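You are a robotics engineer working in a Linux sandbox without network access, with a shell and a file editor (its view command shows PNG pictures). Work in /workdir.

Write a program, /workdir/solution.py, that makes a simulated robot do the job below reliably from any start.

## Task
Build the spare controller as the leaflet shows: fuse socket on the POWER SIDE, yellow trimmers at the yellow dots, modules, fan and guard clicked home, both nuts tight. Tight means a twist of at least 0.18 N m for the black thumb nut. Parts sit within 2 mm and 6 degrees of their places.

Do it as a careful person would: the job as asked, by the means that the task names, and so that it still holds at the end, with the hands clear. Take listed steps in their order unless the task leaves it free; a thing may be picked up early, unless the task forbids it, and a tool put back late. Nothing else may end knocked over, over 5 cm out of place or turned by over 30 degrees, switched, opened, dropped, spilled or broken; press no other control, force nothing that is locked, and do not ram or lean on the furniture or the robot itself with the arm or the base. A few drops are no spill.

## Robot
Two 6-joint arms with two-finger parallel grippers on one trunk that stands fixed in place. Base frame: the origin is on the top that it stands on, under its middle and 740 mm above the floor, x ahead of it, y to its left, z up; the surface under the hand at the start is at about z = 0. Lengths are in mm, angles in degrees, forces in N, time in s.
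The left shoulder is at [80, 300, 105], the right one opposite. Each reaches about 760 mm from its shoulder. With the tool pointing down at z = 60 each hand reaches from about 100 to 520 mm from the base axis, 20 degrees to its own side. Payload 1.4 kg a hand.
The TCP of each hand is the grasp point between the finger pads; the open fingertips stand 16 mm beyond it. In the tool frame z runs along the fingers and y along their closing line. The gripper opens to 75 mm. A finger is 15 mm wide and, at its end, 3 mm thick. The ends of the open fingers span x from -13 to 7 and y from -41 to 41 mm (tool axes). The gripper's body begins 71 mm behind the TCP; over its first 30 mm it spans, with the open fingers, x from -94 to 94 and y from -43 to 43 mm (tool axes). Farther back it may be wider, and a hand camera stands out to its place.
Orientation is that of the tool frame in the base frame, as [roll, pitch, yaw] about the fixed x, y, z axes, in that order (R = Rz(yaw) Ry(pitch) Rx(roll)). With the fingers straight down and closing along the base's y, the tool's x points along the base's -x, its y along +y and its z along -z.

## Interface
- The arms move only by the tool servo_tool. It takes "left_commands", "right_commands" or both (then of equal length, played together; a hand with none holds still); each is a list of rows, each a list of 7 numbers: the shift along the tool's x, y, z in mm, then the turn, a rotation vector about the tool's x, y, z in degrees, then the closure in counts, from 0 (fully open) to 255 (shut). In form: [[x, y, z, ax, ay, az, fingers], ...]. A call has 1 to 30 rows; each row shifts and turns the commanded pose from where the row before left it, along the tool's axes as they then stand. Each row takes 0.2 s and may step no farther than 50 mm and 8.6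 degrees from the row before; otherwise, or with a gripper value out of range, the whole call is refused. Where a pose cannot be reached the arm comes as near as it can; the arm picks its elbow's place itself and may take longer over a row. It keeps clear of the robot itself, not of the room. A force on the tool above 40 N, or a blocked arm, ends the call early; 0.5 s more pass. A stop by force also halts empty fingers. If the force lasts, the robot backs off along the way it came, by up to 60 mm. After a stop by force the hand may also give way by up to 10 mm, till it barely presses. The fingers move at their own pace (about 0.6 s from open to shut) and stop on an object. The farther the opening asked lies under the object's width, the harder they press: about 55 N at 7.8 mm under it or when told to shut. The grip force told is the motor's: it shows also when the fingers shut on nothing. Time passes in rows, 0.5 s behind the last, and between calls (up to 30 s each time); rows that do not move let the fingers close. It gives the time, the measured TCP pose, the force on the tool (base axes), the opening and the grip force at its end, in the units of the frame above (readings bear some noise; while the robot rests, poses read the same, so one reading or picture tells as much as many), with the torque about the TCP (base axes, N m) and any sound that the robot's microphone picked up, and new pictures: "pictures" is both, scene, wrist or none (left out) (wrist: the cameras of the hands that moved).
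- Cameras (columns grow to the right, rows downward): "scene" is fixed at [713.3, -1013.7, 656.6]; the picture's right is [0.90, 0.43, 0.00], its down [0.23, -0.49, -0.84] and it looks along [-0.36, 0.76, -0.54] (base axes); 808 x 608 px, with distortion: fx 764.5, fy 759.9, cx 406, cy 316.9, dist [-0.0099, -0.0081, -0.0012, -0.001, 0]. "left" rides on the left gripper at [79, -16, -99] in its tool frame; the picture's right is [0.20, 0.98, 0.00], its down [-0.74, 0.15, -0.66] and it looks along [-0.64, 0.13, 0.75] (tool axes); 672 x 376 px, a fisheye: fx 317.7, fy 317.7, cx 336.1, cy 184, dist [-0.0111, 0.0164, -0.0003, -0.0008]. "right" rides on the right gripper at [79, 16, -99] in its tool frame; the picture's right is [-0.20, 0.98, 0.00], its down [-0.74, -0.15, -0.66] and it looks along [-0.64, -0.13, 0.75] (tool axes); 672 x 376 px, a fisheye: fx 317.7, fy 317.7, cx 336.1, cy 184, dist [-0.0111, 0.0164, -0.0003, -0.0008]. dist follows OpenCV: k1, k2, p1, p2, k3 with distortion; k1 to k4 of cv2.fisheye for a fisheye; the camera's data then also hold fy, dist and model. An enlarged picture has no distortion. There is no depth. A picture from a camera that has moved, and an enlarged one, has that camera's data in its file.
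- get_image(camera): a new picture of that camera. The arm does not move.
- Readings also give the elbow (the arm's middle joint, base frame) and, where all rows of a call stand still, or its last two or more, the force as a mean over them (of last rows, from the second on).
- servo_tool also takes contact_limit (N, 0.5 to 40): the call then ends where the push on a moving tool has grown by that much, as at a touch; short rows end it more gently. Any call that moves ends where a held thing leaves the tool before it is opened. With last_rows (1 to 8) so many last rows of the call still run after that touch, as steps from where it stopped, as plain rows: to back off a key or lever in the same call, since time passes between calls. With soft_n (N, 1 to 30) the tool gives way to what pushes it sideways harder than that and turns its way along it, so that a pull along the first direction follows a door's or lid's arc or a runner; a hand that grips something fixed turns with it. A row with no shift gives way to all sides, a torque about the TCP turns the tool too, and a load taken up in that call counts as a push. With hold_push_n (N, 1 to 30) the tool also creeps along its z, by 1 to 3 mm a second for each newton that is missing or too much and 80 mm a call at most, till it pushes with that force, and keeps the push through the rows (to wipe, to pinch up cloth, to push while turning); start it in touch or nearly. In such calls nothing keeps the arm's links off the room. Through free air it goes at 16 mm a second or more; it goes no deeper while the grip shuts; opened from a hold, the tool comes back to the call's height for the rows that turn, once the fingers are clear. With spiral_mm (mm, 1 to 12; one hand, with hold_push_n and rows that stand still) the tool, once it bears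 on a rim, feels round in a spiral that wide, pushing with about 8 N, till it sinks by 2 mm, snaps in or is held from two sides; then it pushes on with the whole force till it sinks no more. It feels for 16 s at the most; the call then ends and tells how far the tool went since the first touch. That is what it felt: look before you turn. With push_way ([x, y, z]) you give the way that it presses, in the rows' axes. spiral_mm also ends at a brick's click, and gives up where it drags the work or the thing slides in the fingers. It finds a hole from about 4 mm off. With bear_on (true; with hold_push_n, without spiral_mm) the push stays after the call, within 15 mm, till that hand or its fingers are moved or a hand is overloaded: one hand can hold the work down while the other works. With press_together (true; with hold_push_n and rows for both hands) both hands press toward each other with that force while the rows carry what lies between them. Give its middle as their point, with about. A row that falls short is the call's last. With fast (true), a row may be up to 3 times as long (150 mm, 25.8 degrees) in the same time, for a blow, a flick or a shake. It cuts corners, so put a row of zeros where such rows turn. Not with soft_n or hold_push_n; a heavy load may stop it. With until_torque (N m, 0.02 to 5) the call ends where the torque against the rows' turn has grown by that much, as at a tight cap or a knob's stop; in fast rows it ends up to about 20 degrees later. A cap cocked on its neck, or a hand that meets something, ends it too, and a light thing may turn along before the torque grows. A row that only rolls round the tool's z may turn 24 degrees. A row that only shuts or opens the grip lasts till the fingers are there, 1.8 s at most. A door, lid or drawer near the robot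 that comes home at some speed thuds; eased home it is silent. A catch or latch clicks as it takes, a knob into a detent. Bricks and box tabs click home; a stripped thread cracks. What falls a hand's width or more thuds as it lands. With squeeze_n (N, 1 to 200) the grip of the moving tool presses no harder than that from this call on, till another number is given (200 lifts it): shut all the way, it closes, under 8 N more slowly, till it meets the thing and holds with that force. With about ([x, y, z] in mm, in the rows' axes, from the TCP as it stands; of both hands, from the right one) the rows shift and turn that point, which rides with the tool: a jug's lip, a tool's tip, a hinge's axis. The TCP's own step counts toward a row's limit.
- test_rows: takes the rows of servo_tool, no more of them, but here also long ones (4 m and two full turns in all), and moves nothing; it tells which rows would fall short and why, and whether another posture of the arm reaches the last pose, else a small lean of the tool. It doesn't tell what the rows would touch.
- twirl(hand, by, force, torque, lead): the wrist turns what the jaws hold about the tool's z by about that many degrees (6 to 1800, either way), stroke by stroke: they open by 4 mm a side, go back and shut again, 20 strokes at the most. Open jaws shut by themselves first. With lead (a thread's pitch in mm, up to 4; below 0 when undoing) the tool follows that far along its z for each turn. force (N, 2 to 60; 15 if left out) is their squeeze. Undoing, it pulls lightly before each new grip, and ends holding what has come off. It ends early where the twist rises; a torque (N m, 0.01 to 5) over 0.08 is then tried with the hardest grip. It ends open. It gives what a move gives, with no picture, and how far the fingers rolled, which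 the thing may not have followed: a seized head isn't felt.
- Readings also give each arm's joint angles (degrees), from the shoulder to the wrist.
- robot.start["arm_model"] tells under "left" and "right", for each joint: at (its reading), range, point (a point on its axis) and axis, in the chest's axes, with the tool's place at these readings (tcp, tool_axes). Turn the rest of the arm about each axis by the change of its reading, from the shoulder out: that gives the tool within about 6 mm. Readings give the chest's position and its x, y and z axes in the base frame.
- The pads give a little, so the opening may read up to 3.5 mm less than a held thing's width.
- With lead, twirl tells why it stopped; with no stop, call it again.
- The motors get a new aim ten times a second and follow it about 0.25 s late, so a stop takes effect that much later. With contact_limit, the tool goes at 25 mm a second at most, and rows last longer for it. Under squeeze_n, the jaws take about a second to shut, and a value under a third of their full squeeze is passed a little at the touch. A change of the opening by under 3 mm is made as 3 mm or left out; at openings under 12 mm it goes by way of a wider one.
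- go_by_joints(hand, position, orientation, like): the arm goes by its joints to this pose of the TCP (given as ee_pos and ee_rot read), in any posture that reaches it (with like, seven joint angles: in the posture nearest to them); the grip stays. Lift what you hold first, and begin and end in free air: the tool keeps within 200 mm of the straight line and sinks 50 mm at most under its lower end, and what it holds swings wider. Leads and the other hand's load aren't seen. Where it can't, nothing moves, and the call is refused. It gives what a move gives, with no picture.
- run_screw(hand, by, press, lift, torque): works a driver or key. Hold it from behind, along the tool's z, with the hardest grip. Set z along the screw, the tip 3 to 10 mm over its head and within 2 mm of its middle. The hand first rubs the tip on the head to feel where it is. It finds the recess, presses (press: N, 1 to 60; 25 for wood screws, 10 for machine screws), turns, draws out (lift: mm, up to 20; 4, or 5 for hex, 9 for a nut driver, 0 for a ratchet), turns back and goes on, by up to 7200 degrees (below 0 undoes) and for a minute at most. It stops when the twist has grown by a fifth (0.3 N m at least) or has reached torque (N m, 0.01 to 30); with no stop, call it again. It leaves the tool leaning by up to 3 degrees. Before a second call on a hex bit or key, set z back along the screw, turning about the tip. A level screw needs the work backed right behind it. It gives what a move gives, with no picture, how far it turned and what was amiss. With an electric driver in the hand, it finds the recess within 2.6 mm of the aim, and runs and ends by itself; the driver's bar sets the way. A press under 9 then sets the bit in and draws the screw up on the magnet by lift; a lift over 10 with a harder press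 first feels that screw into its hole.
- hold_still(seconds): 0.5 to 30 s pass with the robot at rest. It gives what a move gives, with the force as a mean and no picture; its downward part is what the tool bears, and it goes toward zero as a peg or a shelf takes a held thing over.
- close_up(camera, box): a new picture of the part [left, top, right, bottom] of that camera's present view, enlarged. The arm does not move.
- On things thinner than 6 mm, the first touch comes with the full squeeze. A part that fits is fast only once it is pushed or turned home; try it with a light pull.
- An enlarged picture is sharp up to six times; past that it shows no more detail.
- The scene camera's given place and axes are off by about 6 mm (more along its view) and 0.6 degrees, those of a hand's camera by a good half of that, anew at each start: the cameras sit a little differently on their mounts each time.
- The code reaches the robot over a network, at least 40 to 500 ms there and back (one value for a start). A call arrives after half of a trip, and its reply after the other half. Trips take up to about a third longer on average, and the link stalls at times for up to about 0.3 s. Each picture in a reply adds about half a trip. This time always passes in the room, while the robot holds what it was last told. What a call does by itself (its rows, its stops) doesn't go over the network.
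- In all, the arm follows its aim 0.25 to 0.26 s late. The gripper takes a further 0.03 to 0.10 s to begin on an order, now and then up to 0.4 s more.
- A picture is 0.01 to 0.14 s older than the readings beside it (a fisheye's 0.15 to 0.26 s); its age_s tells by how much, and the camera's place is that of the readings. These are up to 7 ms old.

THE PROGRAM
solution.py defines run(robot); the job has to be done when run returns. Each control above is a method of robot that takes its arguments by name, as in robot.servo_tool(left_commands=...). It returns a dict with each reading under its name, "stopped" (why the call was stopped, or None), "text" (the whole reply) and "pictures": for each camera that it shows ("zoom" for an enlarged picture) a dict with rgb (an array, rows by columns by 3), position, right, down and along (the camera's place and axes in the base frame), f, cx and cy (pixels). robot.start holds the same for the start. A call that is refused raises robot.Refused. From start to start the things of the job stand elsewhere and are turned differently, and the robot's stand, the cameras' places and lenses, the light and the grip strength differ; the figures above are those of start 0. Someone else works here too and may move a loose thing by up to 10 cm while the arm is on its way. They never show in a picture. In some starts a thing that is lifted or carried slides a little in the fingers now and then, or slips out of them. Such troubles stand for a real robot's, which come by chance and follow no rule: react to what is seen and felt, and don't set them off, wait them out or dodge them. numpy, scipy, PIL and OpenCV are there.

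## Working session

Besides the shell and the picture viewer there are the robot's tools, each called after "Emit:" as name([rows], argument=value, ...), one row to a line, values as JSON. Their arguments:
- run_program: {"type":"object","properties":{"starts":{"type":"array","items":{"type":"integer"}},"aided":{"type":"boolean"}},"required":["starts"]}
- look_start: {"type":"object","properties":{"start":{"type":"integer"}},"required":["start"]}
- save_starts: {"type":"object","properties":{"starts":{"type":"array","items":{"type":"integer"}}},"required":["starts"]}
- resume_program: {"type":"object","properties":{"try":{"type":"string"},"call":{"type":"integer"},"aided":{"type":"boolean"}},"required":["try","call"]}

Start 0 reads:
time_s: 0.0
left_ee_pos: [304.2, 295.8, 133.3]
left_ee_rot: [-179.5, -1.0, 179.9]
left_ft_force: [-0.4, 0.2, -0.5]
left_moment: [-0.01, -0.02, 0.01]
left_gripper_width: 75.0
left_finger_force: 0.0
left_joint angles: [0.6, 4.4, 0.0, 98.4, 78.2, 89.5, 0.5]
left_elbow: [100.0, 300.1, 368.0]
right_ee_pos: [397.6, -296.1, 120.5]
right_ee_rot: [179.6, -1.5, 179.8]
right_ft_force: [0.4, -0.3, 0.2]
right_moment: [-0.03, -0.01, -0.01]
right_gripper_width: 75.0
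right_finger_force: 0.0
right_joint angles: [0.4, 26.2, 0.0, 73.6, 81.7, 89.6, 0.6]
right_elbow: [196.0, -299.0, 342.0]
chest position: [-0.1, -0.1, 104.9]
chest axes: [[1.0, 0.0, 0.0], [0.0, 1.0, 0.0], [0.0, 0.0, 1.0]]
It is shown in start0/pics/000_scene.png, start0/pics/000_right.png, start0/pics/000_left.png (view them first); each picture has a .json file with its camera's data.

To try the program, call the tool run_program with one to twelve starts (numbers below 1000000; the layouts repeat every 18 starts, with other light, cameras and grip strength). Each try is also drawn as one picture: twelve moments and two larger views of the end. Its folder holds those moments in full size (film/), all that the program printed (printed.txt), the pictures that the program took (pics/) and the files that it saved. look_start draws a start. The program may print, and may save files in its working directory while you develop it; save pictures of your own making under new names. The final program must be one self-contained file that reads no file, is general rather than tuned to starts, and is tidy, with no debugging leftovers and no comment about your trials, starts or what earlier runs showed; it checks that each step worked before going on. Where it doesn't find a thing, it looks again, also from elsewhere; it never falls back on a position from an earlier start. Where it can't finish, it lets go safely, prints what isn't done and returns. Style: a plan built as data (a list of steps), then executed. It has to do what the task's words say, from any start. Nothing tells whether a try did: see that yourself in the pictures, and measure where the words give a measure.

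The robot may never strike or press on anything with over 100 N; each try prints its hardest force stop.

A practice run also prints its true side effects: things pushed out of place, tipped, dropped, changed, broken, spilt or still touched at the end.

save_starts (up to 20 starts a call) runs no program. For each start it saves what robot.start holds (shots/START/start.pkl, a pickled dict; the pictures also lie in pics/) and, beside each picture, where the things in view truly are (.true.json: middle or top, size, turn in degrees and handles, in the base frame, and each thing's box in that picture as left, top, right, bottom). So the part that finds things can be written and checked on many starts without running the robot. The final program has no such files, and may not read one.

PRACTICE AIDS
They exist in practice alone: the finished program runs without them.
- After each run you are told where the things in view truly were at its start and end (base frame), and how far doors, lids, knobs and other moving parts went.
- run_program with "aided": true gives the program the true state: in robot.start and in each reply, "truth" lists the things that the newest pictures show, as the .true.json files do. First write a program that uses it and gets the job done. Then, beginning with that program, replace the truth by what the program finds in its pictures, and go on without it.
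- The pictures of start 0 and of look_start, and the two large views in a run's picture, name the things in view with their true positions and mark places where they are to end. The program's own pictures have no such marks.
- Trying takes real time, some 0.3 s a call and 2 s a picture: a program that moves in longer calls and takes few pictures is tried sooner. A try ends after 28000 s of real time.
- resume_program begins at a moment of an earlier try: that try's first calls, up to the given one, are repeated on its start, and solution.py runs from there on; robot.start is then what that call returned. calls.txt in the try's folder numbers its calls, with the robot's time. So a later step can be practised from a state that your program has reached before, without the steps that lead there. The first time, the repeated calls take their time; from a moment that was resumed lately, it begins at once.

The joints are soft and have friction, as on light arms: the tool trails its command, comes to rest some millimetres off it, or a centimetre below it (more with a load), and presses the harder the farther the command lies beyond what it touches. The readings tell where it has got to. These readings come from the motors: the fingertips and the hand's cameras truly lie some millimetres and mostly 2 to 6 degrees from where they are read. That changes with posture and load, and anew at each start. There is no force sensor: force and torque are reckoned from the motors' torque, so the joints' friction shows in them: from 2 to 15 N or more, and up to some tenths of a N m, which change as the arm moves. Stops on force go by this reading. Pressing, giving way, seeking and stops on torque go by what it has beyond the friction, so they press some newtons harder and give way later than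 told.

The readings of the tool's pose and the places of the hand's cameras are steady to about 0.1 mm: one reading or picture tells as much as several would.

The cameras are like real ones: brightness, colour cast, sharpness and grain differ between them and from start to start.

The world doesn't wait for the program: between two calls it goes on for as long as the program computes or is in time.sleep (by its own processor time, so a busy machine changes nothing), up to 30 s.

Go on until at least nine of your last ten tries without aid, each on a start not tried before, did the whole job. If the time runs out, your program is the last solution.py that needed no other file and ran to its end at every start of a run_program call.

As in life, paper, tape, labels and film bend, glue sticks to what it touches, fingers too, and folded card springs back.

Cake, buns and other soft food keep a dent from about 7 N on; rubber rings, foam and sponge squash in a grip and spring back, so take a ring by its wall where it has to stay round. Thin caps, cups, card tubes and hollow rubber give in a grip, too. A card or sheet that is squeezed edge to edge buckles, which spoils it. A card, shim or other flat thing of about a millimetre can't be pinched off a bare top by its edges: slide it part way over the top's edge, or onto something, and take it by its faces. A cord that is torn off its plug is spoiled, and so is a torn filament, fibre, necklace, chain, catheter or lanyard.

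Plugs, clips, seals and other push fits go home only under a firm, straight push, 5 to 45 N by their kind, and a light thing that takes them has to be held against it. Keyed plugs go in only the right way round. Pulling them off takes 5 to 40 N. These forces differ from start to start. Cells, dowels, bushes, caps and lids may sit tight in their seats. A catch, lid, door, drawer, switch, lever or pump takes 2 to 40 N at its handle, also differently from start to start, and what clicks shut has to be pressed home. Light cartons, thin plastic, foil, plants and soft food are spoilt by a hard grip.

```bash
cd /workdir; ls -laR . | head -50; cat start0/pics/*.json; nproc; free -g; python3 -V; pip list 2>/dev/null
```

```text
.:
total 16
drwxr-xr-x  4 agent agent 4096 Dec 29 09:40 .
drwxr-xr-x 22 root  root  4096 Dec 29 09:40 ..
drwxr-xr-x  2 agent agent 4096 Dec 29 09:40 pics
drwxr-xr-x  3 agent agent 4096 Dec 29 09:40 start0

./pics:
total 8
drwxr-xr-x 2 agent agent 4096 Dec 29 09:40 .
drwxr-xr-x 4 agent agent 4096 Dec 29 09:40 ..

./start0:
total 12
drwxr-xr-x 3 agent agent 4096 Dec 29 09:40 .
drwxr-xr-x 4 agent agent 4096 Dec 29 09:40 ..
drwxr-xr-x 2 agent agent 4096 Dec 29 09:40 pics

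./start0/pics:
total 1408
drwxr-xr-x 2 agent agent   4096 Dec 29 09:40 .
drwxr-xr-x 3 agent agent   4096 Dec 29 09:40 ..
-rw-r--r-- 1 agent agent    272 Jan  1  1970 000_left.json
-rw-r--r-- 1 agent agent 323568 Jan  1  1970 000_left.png
-rw-r--r-- 1 agent agent    274 Jan  1  1970 000_right.json
-rw-r--r-- 1 agent agent 318512 Jan  1  1970 000_right.png
-rw-r--r-- 1 agent agent    275 Jan  1  1970 000_scene.json
-rw-r--r-- 1 agent agent 777763 Jan  1  1970 000_scene.png
{"position": [226.6, 280.2, 233.1], "right": [-0.2012, 0.9795, -0.0045], "down": [0.75, 0.1571, 0.6425], "along": [0.6301, 0.1258, -0.7663], "f": 317.7, "cx": 336.1, "cy": 184.0, "fy": 317.7, "dist": [-0.0111, 0.0164, -0.0003, -0.0008], "model": "fisheye", "age_s": 0.204}{"position": [321.7, -280.1, 221.5], "right": [0.2069, 0.9784, 0.0011], "down": [0.7553, -0.1603, 0.6355], "along": [0.622, -0.1307, -0.7721], "f": 317.7, "cx": 336.1, "cy": 184.0, "fy": 317.7, "dist": [-0.0111, 0.0164, -0.0003, -0.0008], "model": "fisheye", "age_s": 0.241}{"position": [713.3, -1013.7, 656.6], "right": [0.9016, 0.4327, 0.0], "down": [0.233, -0.4856, -0.8426], "along": [-0.3646, 0.7596, -0.5386], "f": 764.5, "cx": 406.0, "cy": 316.9, "fy": 759.9, "dist": [-0.0099, -0.0081, -0.0012, -0.001, 0], "model": "radial", "age_s": 0.023}2
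               total        used        free      shared  buff/cache   available
Mem:               3           0           3           0           0           3
Swap:              0           0           0
Python 3.13.15
```

View /workdir/start0/pics/000_scene.png

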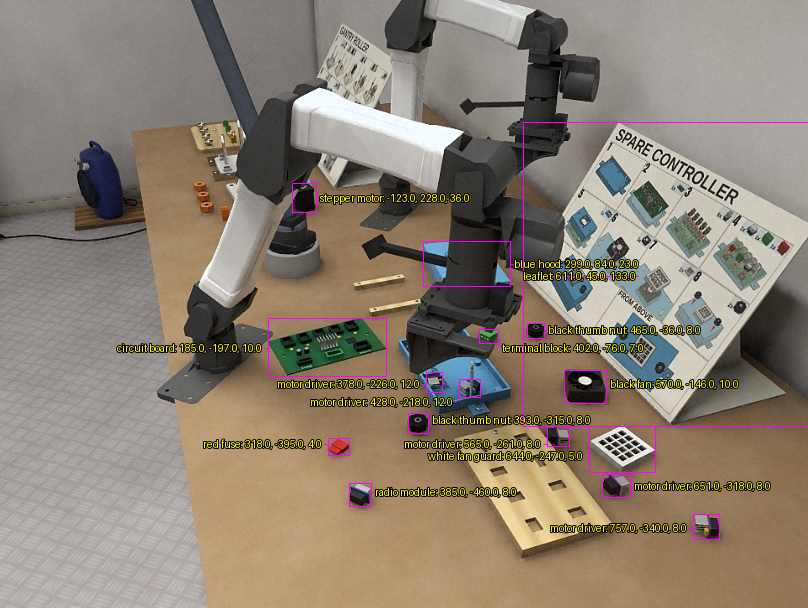

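View /workdir/start0/pics/000_right.png

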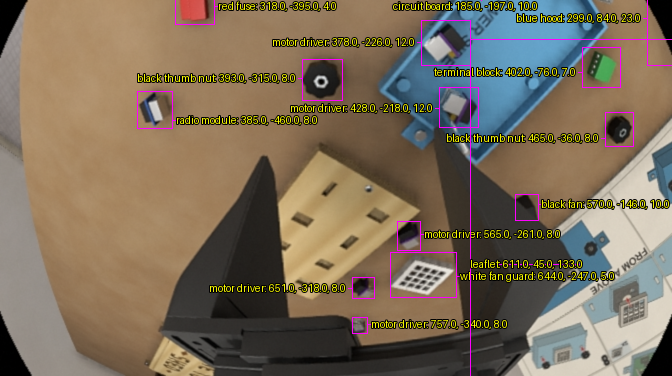

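View /workdir/start0/pics/000_left.png

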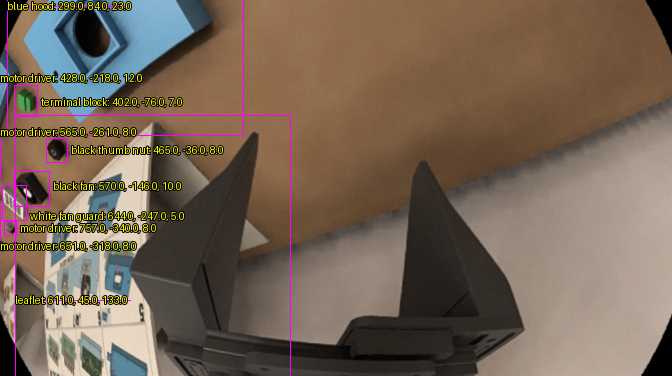

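Emit:
save_starts(starts=[0,1,2,3,4,5,6,7,8,9,10,11,12,13,14,15,16,17])

```text
shots/0: start.pkl, pics/000_scene.true.json, pics/000_right.true.json, pics/000_left.true.json
shots/1: start.pkl, pics/000_scene.true.json, pics/000_right.true.json, pics/000_left.true.json
shots/2: start.pkl, pics/000_scene.true.json, pics/000_right.true.json, pics/000_left.true.json
shots/3: start.pkl, pics/000_scene.true.json, pics/000_right.true.json, pics/000_left.true.json
shots/4: start.pkl, pics/000_scene.true.json, pics/000_right.true.json, pics/000_left.true.json
shots/5: start.pkl, pics/000_scene.true.json, pics/000_right.true.json, pics/000_left.true.json
shots/6: start.pkl, pics/000_scene.true.json, pics/000_right.true.json, pics/000_left.true.json
shots/7: start.pkl, pics/000_scene.true.json, pics/000_right.true.json, pics/000_left.true.json
shots/8: start.pkl, pics/000_scene.true.json, pics/000_right.true.json, pics/000_left.true.json
shots/9: start.pkl, pics/000_scene.true.json, pics/000_right.true.json, pics/000_left.true.json
shots/10: start.pkl, pics/000_scene.true.json, pics/000_right.true.json, pics/000_left.true.json
shots/11: start.pkl, pics/000_scene.true.json, pics/000_right.true.json, pics/000_left.true.json
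shots/12: start.pkl, pics/000_scene.true.json, pics/000_right.true.json, pics/000_left.true.json
shots/13: start.pkl, pics/000_scene.true.json, pics/000_right.true.json, pics/000_left.true.json
shots/14: start.pkl, pics/000_scene.true.json, pics/000_right.true.json, pics/000_left.true.json
shots/15: start.pkl, pics/000_scene.true.json, pics/000_right.true.json, pics/000_left.true.json
shots/16: start.pkl, pics/000_scene.true.json, pics/000_right.true.json, pics/000_left.true.json
shots/17: start.pkl, pics/000_scene.true.json, pics/000_right.true.json, pics/000_left.true.json
```

Emit:
look_start(start=1)

```text
time_s: 0.0
left_ee_pos: [305.3, 296.0, 125.1]
left_ee_rot: [-179.6, -0.6, -179.9]
left_ft_force: [-0.2, -0.5, -1.4]
left_moment: [-0.03, -0.04, 0.01]
left_gripper_width: 74.9
left_finger_force: 0.2
left_joint angles: [0.6, 4.3, 0.0, 100.3, 76.1, 89.6, 0.6]
left_elbow: [100.0, 300.1, 368.2]
right_ee_pos: [397.3, -296.6, 120.5]
right_ee_rot: [179.7, -1.7, 179.9]
right_ft_force: [0.2, 0.3, -0.4]
right_moment: [-0.02, 0.01, -0.02]
right_gripper_width: 74.9
right_finger_force: 0.2
right_joint angles: [0.4, 26.2, 0.0, 73.6, 81.9, 89.7, 0.5]
right_elbow: [196.0, -299.0, 342.0]
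chest position: [-0.1, -0.1, 105.0]
chest axes: [[1.0, 0.0, 0.0], [0.0, 1.0, 0.0], [0.0, 0.0, 1.0]]
pictures: runs/002_start1/pics/000_scene.png, runs/002_start1/pics/000_right.png, runs/002_start1/pics/000_left.png
```

```bash
cd /workdir; ls -R shots/0 runs; cat shots/0/pics/000_scene.true.json; echo; python3 -c "
import pickle
d=pickle.load(open('shots/0/start.pkl','rb'))
for k,v in d.items():
    if k=='pictures':
        for c,p in v.items(): print(c,{a:(b.shape if hasattr(b,'shape') else b) for a,b in p.items()})
    else: print(k,v)
"; python3 -c "
import numpy, scipy, cv2, PIL; print(numpy.__version__, scipy.__version__, cv2.__version__, PIL.__version__)"; python3 -c "import torch"; python3 -c "import sklearn"; python3 -c "import matplotlib"; which gcc g++ cc
```

```text
runs:
002_start1

runs/002_start1:
pics

runs/002_start1/pics:
000_left.json
000_left.png
000_right.json
000_right.png
000_scene.json
000_scene.png

shots/0:
pics
start.pkl

shots/0/pics:
000_left.json
000_left.png
000_left.true.json
000_right.json
000_right.png
000_right.true.json
000_scene.json
000_scene.png
000_scene.true.json
{"time_s": 0.0, "things": [{"name": "circuit board", "centre": [185.0, -197.0, 10.0], "size": [156.0, 96.0, 20.0], "yaw": 51.0, "tilt": 0, "foot_top_z": [0.0, 20.0], "box": [268, 318, 386, 376]}, {"name": "blue hood", "centre": [299.0, 84.0, 23.0], "size": [166.0, 106.0, 45.0], "yaw": 129.0, "tilt": 0, "foot_top_z": [0.0, 45.0], "box": [423, 241, 510, 286]}, {"name": "motor driver", "centre": [565.0, -261.0, 8.0], "size": [16.0, 22.0, 24.0], "yaw": 27.0, "tilt": 94, "foot_top_z": [-1.0, 17.0], "box": [547, 426, 569, 446]}, {"name": "motor driver", "centre": [651.0, -318.0, 8.0], "size": [16.0, 22.0, 24.0], "yaw": 49.0, "tilt": 94, "foot_top_z": [-1.0, 17.0], "box": [602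, 474, 630, 497]}, {"name": "motor driver", "centre": [757.0, -340.0, 8.0], "size": [16.0, 22.0, 24.0], "yaw": -166.0, "tilt": 94, "foot_top_z": [-1.0, 17.0], "box": [693, 514, 719, 539]}, {"name": "motor driver", "centre": [428.0, -218.0, 12.0], "size": [16.0, 22.0, 24.0], "yaw": -117.0, "tilt": 94, "foot_top_z": [3.0, 21.0], "box": [459, 379, 480, 397]}, {"name": "motor driver", "centre": [378.0, -226.0, 12.0], "size": [16.0, 22.0, 24.0], "yaw": -53.0, "tilt": 94, "foot_top_z": [3.0, 21.0], "box": [426, 372, 442, 392]}, {"name": "red fuse", "centre": [318.0, -395.0, 4.0], "size": [19.0, 7.0, 21.0], "yaw": 168.0, "tilt": 90, "foot_top_z": [0.0, 7.0], "box": [328, 438, 349, 455]}, {"name": "terminal block", "centre": [402.0, -76.0, 7.0], "size": [22.0, 13.0, 22.0], "yaw": -18.0, "tilt": 90, "foot_top_z": [0.0, 13.0], "box": [479, 329, 498, 343]}, {"name": "radio module", "centre": [385.0, -460.0, 8.0], "size": [25.0, 16.0, 20.0], "yaw": 175.0, "tilt": 90, "foot_top_z": [0.0, 16.0], "box": [349, 483, 371, 506]}, {"name": "black fan", "centre": [570.0, -146.0, 10.0], "size": [50.0, 50.0, 20.0], "yaw": 113.0, "tilt": 0, "foot_top_z": [0.0, 20.0], "box": [564, 370, 606, 403]}, {"name": "white fan guard", "centre": [644.0, -247.0, 5.0], "size": [56.0, 56.0, 10.0], "yaw": 147.0, "tilt": 0, "foot_top_z": [0.0, 10.0], "box": [589, 426, 655, 472]}, {"name": "black thumb nut", "centre": [465.0, -36.0, 8.0], "size": [27.0, 27.0, 15.0], "yaw": -20.0, "tilt": 0, "foot_top_z": [0.0, 15.0], "box": [527, 323, 544, 338]}, {"name": "black thumb nut", "centre": [393.0, -315.0, 8.0], "size": [27.0, 27.0, 15.0], "yaw": 164.0, "tilt": 0, "foot_top_z": [0.0, 15.0], "box": [408, 413, 428, 433]}, {"name": "leaflet", "centre": [611.0, 45.0, 133.0], "size": [420.0, 193.0, 265.0], "yaw": -45.0, "tilt":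 0, "foot_top_z": [0.0, 265.0], "box": [523, 122, 816, 426]}, {"name": "stepper motor", "centre": [-123.0, 228.0, 36.0], "size": [42.0, 48.0, 72.0], "yaw": 55.0, "tilt": 0, "foot_top_z": [0.0, 72.0], "box": [292, 183, 316, 212]}]}
stopped None
text time_s: 0.0
left_ee_pos: [304.2, 295.8, 133.3]
left_ee_rot: [-179.5, -1.0, 179.9]
left_ft_force: [-0.4, 0.2, -0.5]
left_moment: [-0.01, -0.02, 0.01]
left_gripper_width: 75.0
left_finger_force: 0.0
left_joint angles: [0.6, 4.4, 0.0, 98.4, 78.2, 89.5, 0.5]
left_elbow: [100.0, 300.1, 368.0]
right_ee_pos: [397.6, -296.1, 120.5]
right_ee_rot: [179.6, -1.5, 179.8]
right_ft_force: [0.4, -0.3, 0.2]
right_moment: [-0.03, -0.01, -0.01]
right_gripper_width: 75.0
right_finger_force: 0.0
right_joint angles: [0.4, 26.2, 0.0, 73.6, 81.7, 89.6, 0.6]
right_elbow: [196.0, -299.0, 342.0]
chest position: [-0.1, -0.1, 104.9]
chest axes: [[1.0, 0.0, 0.0], [0.0, 1.0, 0.0], [0.0, 0.0, 1.0]]
time_s 0.0
left_ee_pos [304.2, 295.8, 133.3]
left_ee_rot [-179.5, -1.0, 179.9]
left_ft_force [-0.4, 0.2, -0.5]
left_moment [-0.01, -0.02, 0.01]
left_gripper_width 75.0
left_finger_force 0.0
left_joint angles [0.6, 4.4, 0.0, 98.4, 78.2, 89.5, 0.5]
left_elbow [100.0, 300.1, 368.0]
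right_ee_pos [397.6, -296.1, 120.5]
right_ee_rot [179.6, -1.5, 179.8]
right_ft_force [0.4, -0.3, 0.2]
right_moment [-0.03, -0.01, -0.01]
right_gripper_width 75.0
right_finger_force 0.0
right_joint angles [0.4, 26.2, 0.0, 73.6, 81.7, 89.6, 0.6]
right_elbow [196.0, -299.0, 342.0]
chest position [-0.1, -0.1, 104.9]
chest axes [[1.0, 0.0, 0.0], [0.0, 1.0, 0.0], [0.0, 0.0, 1.0]]
scene {'position': (3,), 'right': (3,), 'down': (3,), 'along': (3,), 'f': 764.5, 'cx': 406.0, 'cy': 316.9, 'fy': 759.9, 'dist': (5,), 'model': 'radial', 'age_s': 0.023, 'rgb': (608, 808, 3)}
right {'position': (3,), 'right': (3,), 'down': (3,), 'along': (3,), 'f': 317.7, 'cx': 336.1, 'cy': 184.0, 'fy': 317.7, 'dist': (4,), 'model': 'fisheye', 'age_s': 0.241, 'rgb': (376, 672, 3)}
left {'position': (3,), 'right': (3,), 'down': (3,), 'along': (3,), 'f': 317.7, 'cx': 336.1, 'cy': 184.0, 'fy': 317.7, 'dist': (4,), 'model': 'fisheye', 'age_s': 0.204, 'rgb': (376, 672, 3)}
arm_model {'left': {'at': [0.56, 4.38, 0.0, 98.4, 78.2, 89.53, 0.46], 'range': [[-148.0, 173.0], [-88.0, 118.0], [0.0, 0.0], [2.0, 175.0], [-88.0, 88.0], [2.0, 178.0], [-118.0, 118.0]], 'point': [[60.0, 300.0, -40.9], [80.0, 299.8, 0.0], [80.0, 299.8, 0.0], [100.1, 299.6, 263.3], [352.3, 297.1, 267.6], [390.6, 296.8, 192.9], [350.5, 296.9, 158.3]], 'axis': [[0.0, 0.0, -1.0], [0.0098, 1.0, 0.0], [0.0, 0.0, 0.0], [0.0098, 1.0, 0.0], [0.0098, 1.0, 0.0], [0.9998, -0.0098, -0.0169], [0.017, 0.008, 0.9998]], 'slides': [False, False, False, False, False, False, False], 'tcp': [304.3, 295.9, 28.1], 'tool_axes': [[-0.9999, 0.0017, 0.017], [0.0016, 1.0, -0.0081], [-0.017, -0.008, -0.9998]]}, 'right': {'at': [0.41, 26.18, 0.0, 73.62, 81.71, 89.62, 0.63], 'range': [[-148.0, 173.0], [-88.0, 118.0], [0.0, 0.0], [2.0, 175.0], [-88.0, 88.0], [2.0, 178.0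], [-118.0, 118.0]], 'point': [[60.0, -300.0, -40.9], [80.0, -299.8, 0.0], [80.0, -299.8, 0.0], [196.5, -299.0, 237.0], [448.1, -297.2, 254.4], [485.6, -297.0, 179.4], [445.2, -297.0, 145.1]], 'axis': [[0.0, 0.0, 1.0], [-0.0071, 1.0, 0.0], [0.0, 0.0, 0.0], [-0.0071, 1.0, 0.0], [-0.0071, 1.0, 0.0], [-0.9996, -0.0071, 0.0264], [-0.0264, 0.0064, -0.9996]], 'slides': [False, False, False, False, False, False, False], 'tcp': [397.8, -296.0, 15.3], 'tool_axes': [[-0.9996, 0.004, 0.0264], [0.0041, 1.0, 0.0063], [-0.0264, 0.0064, -0.9996]]}}
2.3.5 1.16.1 4.12.0 12.3.0Traceback (most recent call last):
  File "<string>", line 1, in <module>
    import torch
ModuleNotFoundError: No module named 'torch'
Traceback (most recent call last):
  File "<string>", line 1, in <module>
    import sklearn
ModuleNotFoundError: No module named 'sklearn'
Traceback (most recent call last):
  File "<string>", line 1, in <module>
    import matplotlib
ModuleNotFoundError: No module named 'matplotlib'
which: no gcc in (/usr/local/sbin:/usr/local/bin:/usr/sbin:/usr/bin:/sbin:/bin)
which: no g++ in (/usr/local/sbin:/usr/local/bin:/usr/sbin:/usr/bin:/sbin:/bin)
which: no cc in (/usr/local/sbin:/usr/local/bin:/usr/sbin:/usr/bin:/sbin:/bin)
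```

View /workdir/runs/002_start1/pics/000_scene.png

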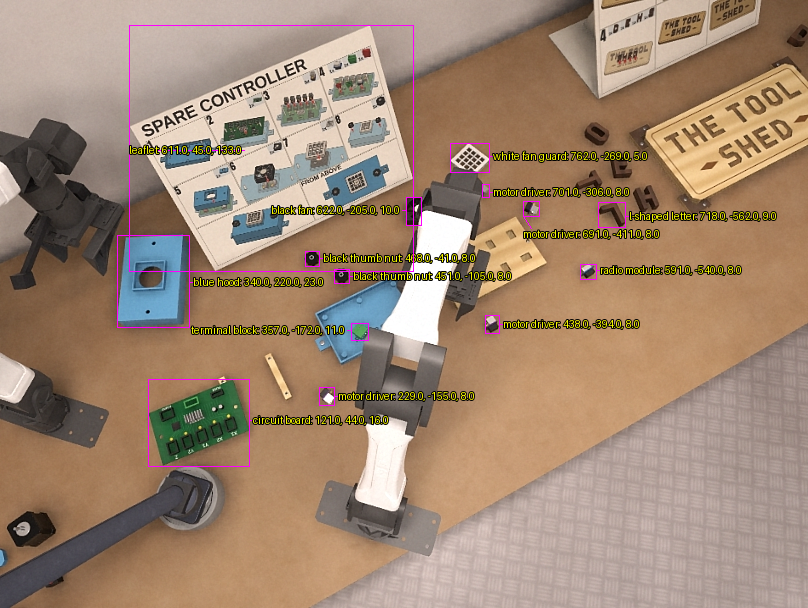

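```bash
cd /workdir; mkdir -p tmp; cat > tmp/mont.py <<'E'
import cv2, numpy as np, sys
def mont(ims, cols, out):
    h=max(i.shape[0] for i in ims); w=max(i.shape[1] for i in ims)
    rows=(len(ims)+cols-1)//cols
    M=np.zeros((rows*h,cols*w,3),np.uint8)
    for k,i in enumerate(ims):
        r,c=divmod(k,cols); M[r*h:r*h+i.shape[0],c*w:c*w+i.shape[1]]=i
    cv2.imwrite(out,M)
if __name__=='__main__':
    for g in range(3):
        ims=[]
        for s in range(g*6,g*6+6):
            im=cv2.imread(f'shots/{s}/pics/000_scene.png'); cv2.putText(im,str(s),(10,40),0,1.2,(0,0,255),2); ims.append(im)
        mont(ims,2,f'tmp/m{g}.png')
E
python3 tmp/mont.py; python3 - <<'E'
import json,pickle
for s in range(18):
    d=pickle.load(open(f'/workdir/shots/{s}/start.pkl','rb'))
    p=d['pictures']['scene']
    print(s,p['position'],p['along'],p['f'],p['rgb'].shape,d['pictures']['right']['f'],d['pictures']['right']['rgb'].shape,d['left_ee_pos'],d['right_ee_pos'])
E
```

```text
0 [  713.3 -1013.7   656.6] [-0.3646  0.7596 -0.5386] 764.5 (608, 808, 3) 317.7 (376, 672, 3) [304.2, 295.8, 133.3] [397.6, -296.1, 120.5]
1 [  35.2 -357.  1102. ] [ 0.3123  0.0921 -0.9455] 633.7 (608, 808, 3) 317.7 (376, 672, 3) [305.3, 296.0, 125.1] [397.3, -296.6, 120.5]
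2 [ 334.5 -504.9 1157.6] [-0.0121  0.1424 -0.9897] 558.4 (608, 808, 3) 317.7 (376, 672, 3) [305.7, 296.0, 121.8] [396.8, -295.6, 120.5]
3 [-186.3  865.7  958.4] [ 0.3673 -0.4907 -0.7901] 705.2 (608, 808, 3) 317.7 (376, 672, 3) [398.6, 296.2, 119.6] [397.5, -296.4, 120.6]
4 [-153.1 1168.1  714.7] [ 0.3825 -0.6929 -0.6112] 739.5 (608, 808, 3) 317.7 (376, 672, 3) [396.9, 296.9, 115.4] [397.3, -295.7, 120.6]
5 [-128.8  364.3 1431.7] [ 0.3095 -0.2059 -0.9283] 817.8 (608, 808, 3) 317.7 (376, 672, 3) [396.6, 295.4, 115.5] [398.4, -296.3, 120.4]
6 [-315.2 -439.1  779.8] [ 0.4413  0.7285 -0.524 ] 831.0 (608, 808, 3) 317.7 (376, 672, 3) [188.1, 627.8, 113.1] [396.8, -296.2, 120.6]
7 [  25.5 -153.3 1077.6] [ 0.319   0.0519 -0.9463] 727.8 (608, 808, 3) 317.7 (376, 672, 3) [302.0, 296.0, 146.7] [397.1, -295.9, 120.6]
8 [ 227.6 -452.3 1122.3] [ 0.1515  0.1378 -0.9788] 766.3 (608, 808, 3) 317.7 (376, 672, 3) [305.0, 296.6, 127.6] [397.9, -296.1, 120.2]
9 [ 119.  -251.2 1139.5] [ 0.1895  0.0515 -0.9805] 700.2 (608, 808, 3) 317.7 (376, 672, 3) [304.2, 296.7, 133.2] [397.6, -296.1, 120.5]
10 [-237.1   13.4 1443.7] [ 0.3498  0.2287 -0.9085] 831.0 (608, 808, 3) 317.7 (376, 672, 3) [397.5, 295.8, 115.5] [397.3, -295.6, 120.5]
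11 [-149.8   -9.8 1079.4] [ 0.3557  0.0129 -0.9345] 782.2 (608, 808, 3) 317.7 (376, 672, 3) [397.4, 295.6, 115.6] [398.0, -296.6, 120.7]
12 [  45.2  384.9 1181.1] [ 0.1974 -0.0564 -0.9787] 666.7 (608, 808, 3) 317.7 (376, 672, 3) [399.4, 296.0, 122.4] [395.2, -296.0, 122.6]
13 [ -17.  -500.1 1419.5] [ 0.2583  0.1949 -0.9462] 831.0 (608, 808, 3) 317.7 (376, 672, 3) [304.6, 296.4, 136.5] [397.7, -296.5, 120.6]
14 [ 113.5 -491.7 1144.1] [ 0.2327  0.1233 -0.9647] 687.0 (608, 808, 3) 317.7 (376, 672, 3) [384.9, 221.6, 129.7] [160.9, -541.3, 123.5]
15 [ 169.7 -358.4 1122.6] [ 0.1697  0.035  -0.9849] 642.9 (608, 808, 3) 317.7 (376, 672, 3) [387.7, 220.3, 129.7] [160.4, -541.8, 125.2]
16 [ 132.2 -382.7 1110.4] [ 0.1452  0.1796 -0.973 ] 684.1 (608, 808, 3) 317.7 (376, 672, 3) [304.6, 296.3, 128.2] [397.3, -295.7, 120.6]
17 [ 192.5 -346.2 1146.5] [ 0.1727  0.0956 -0.9803] 685.5 (608, 808, 3) 317.7 (376, 672, 3) [304.4, 296.5, 128.0] [396.9, -296.3, 125.3]
```

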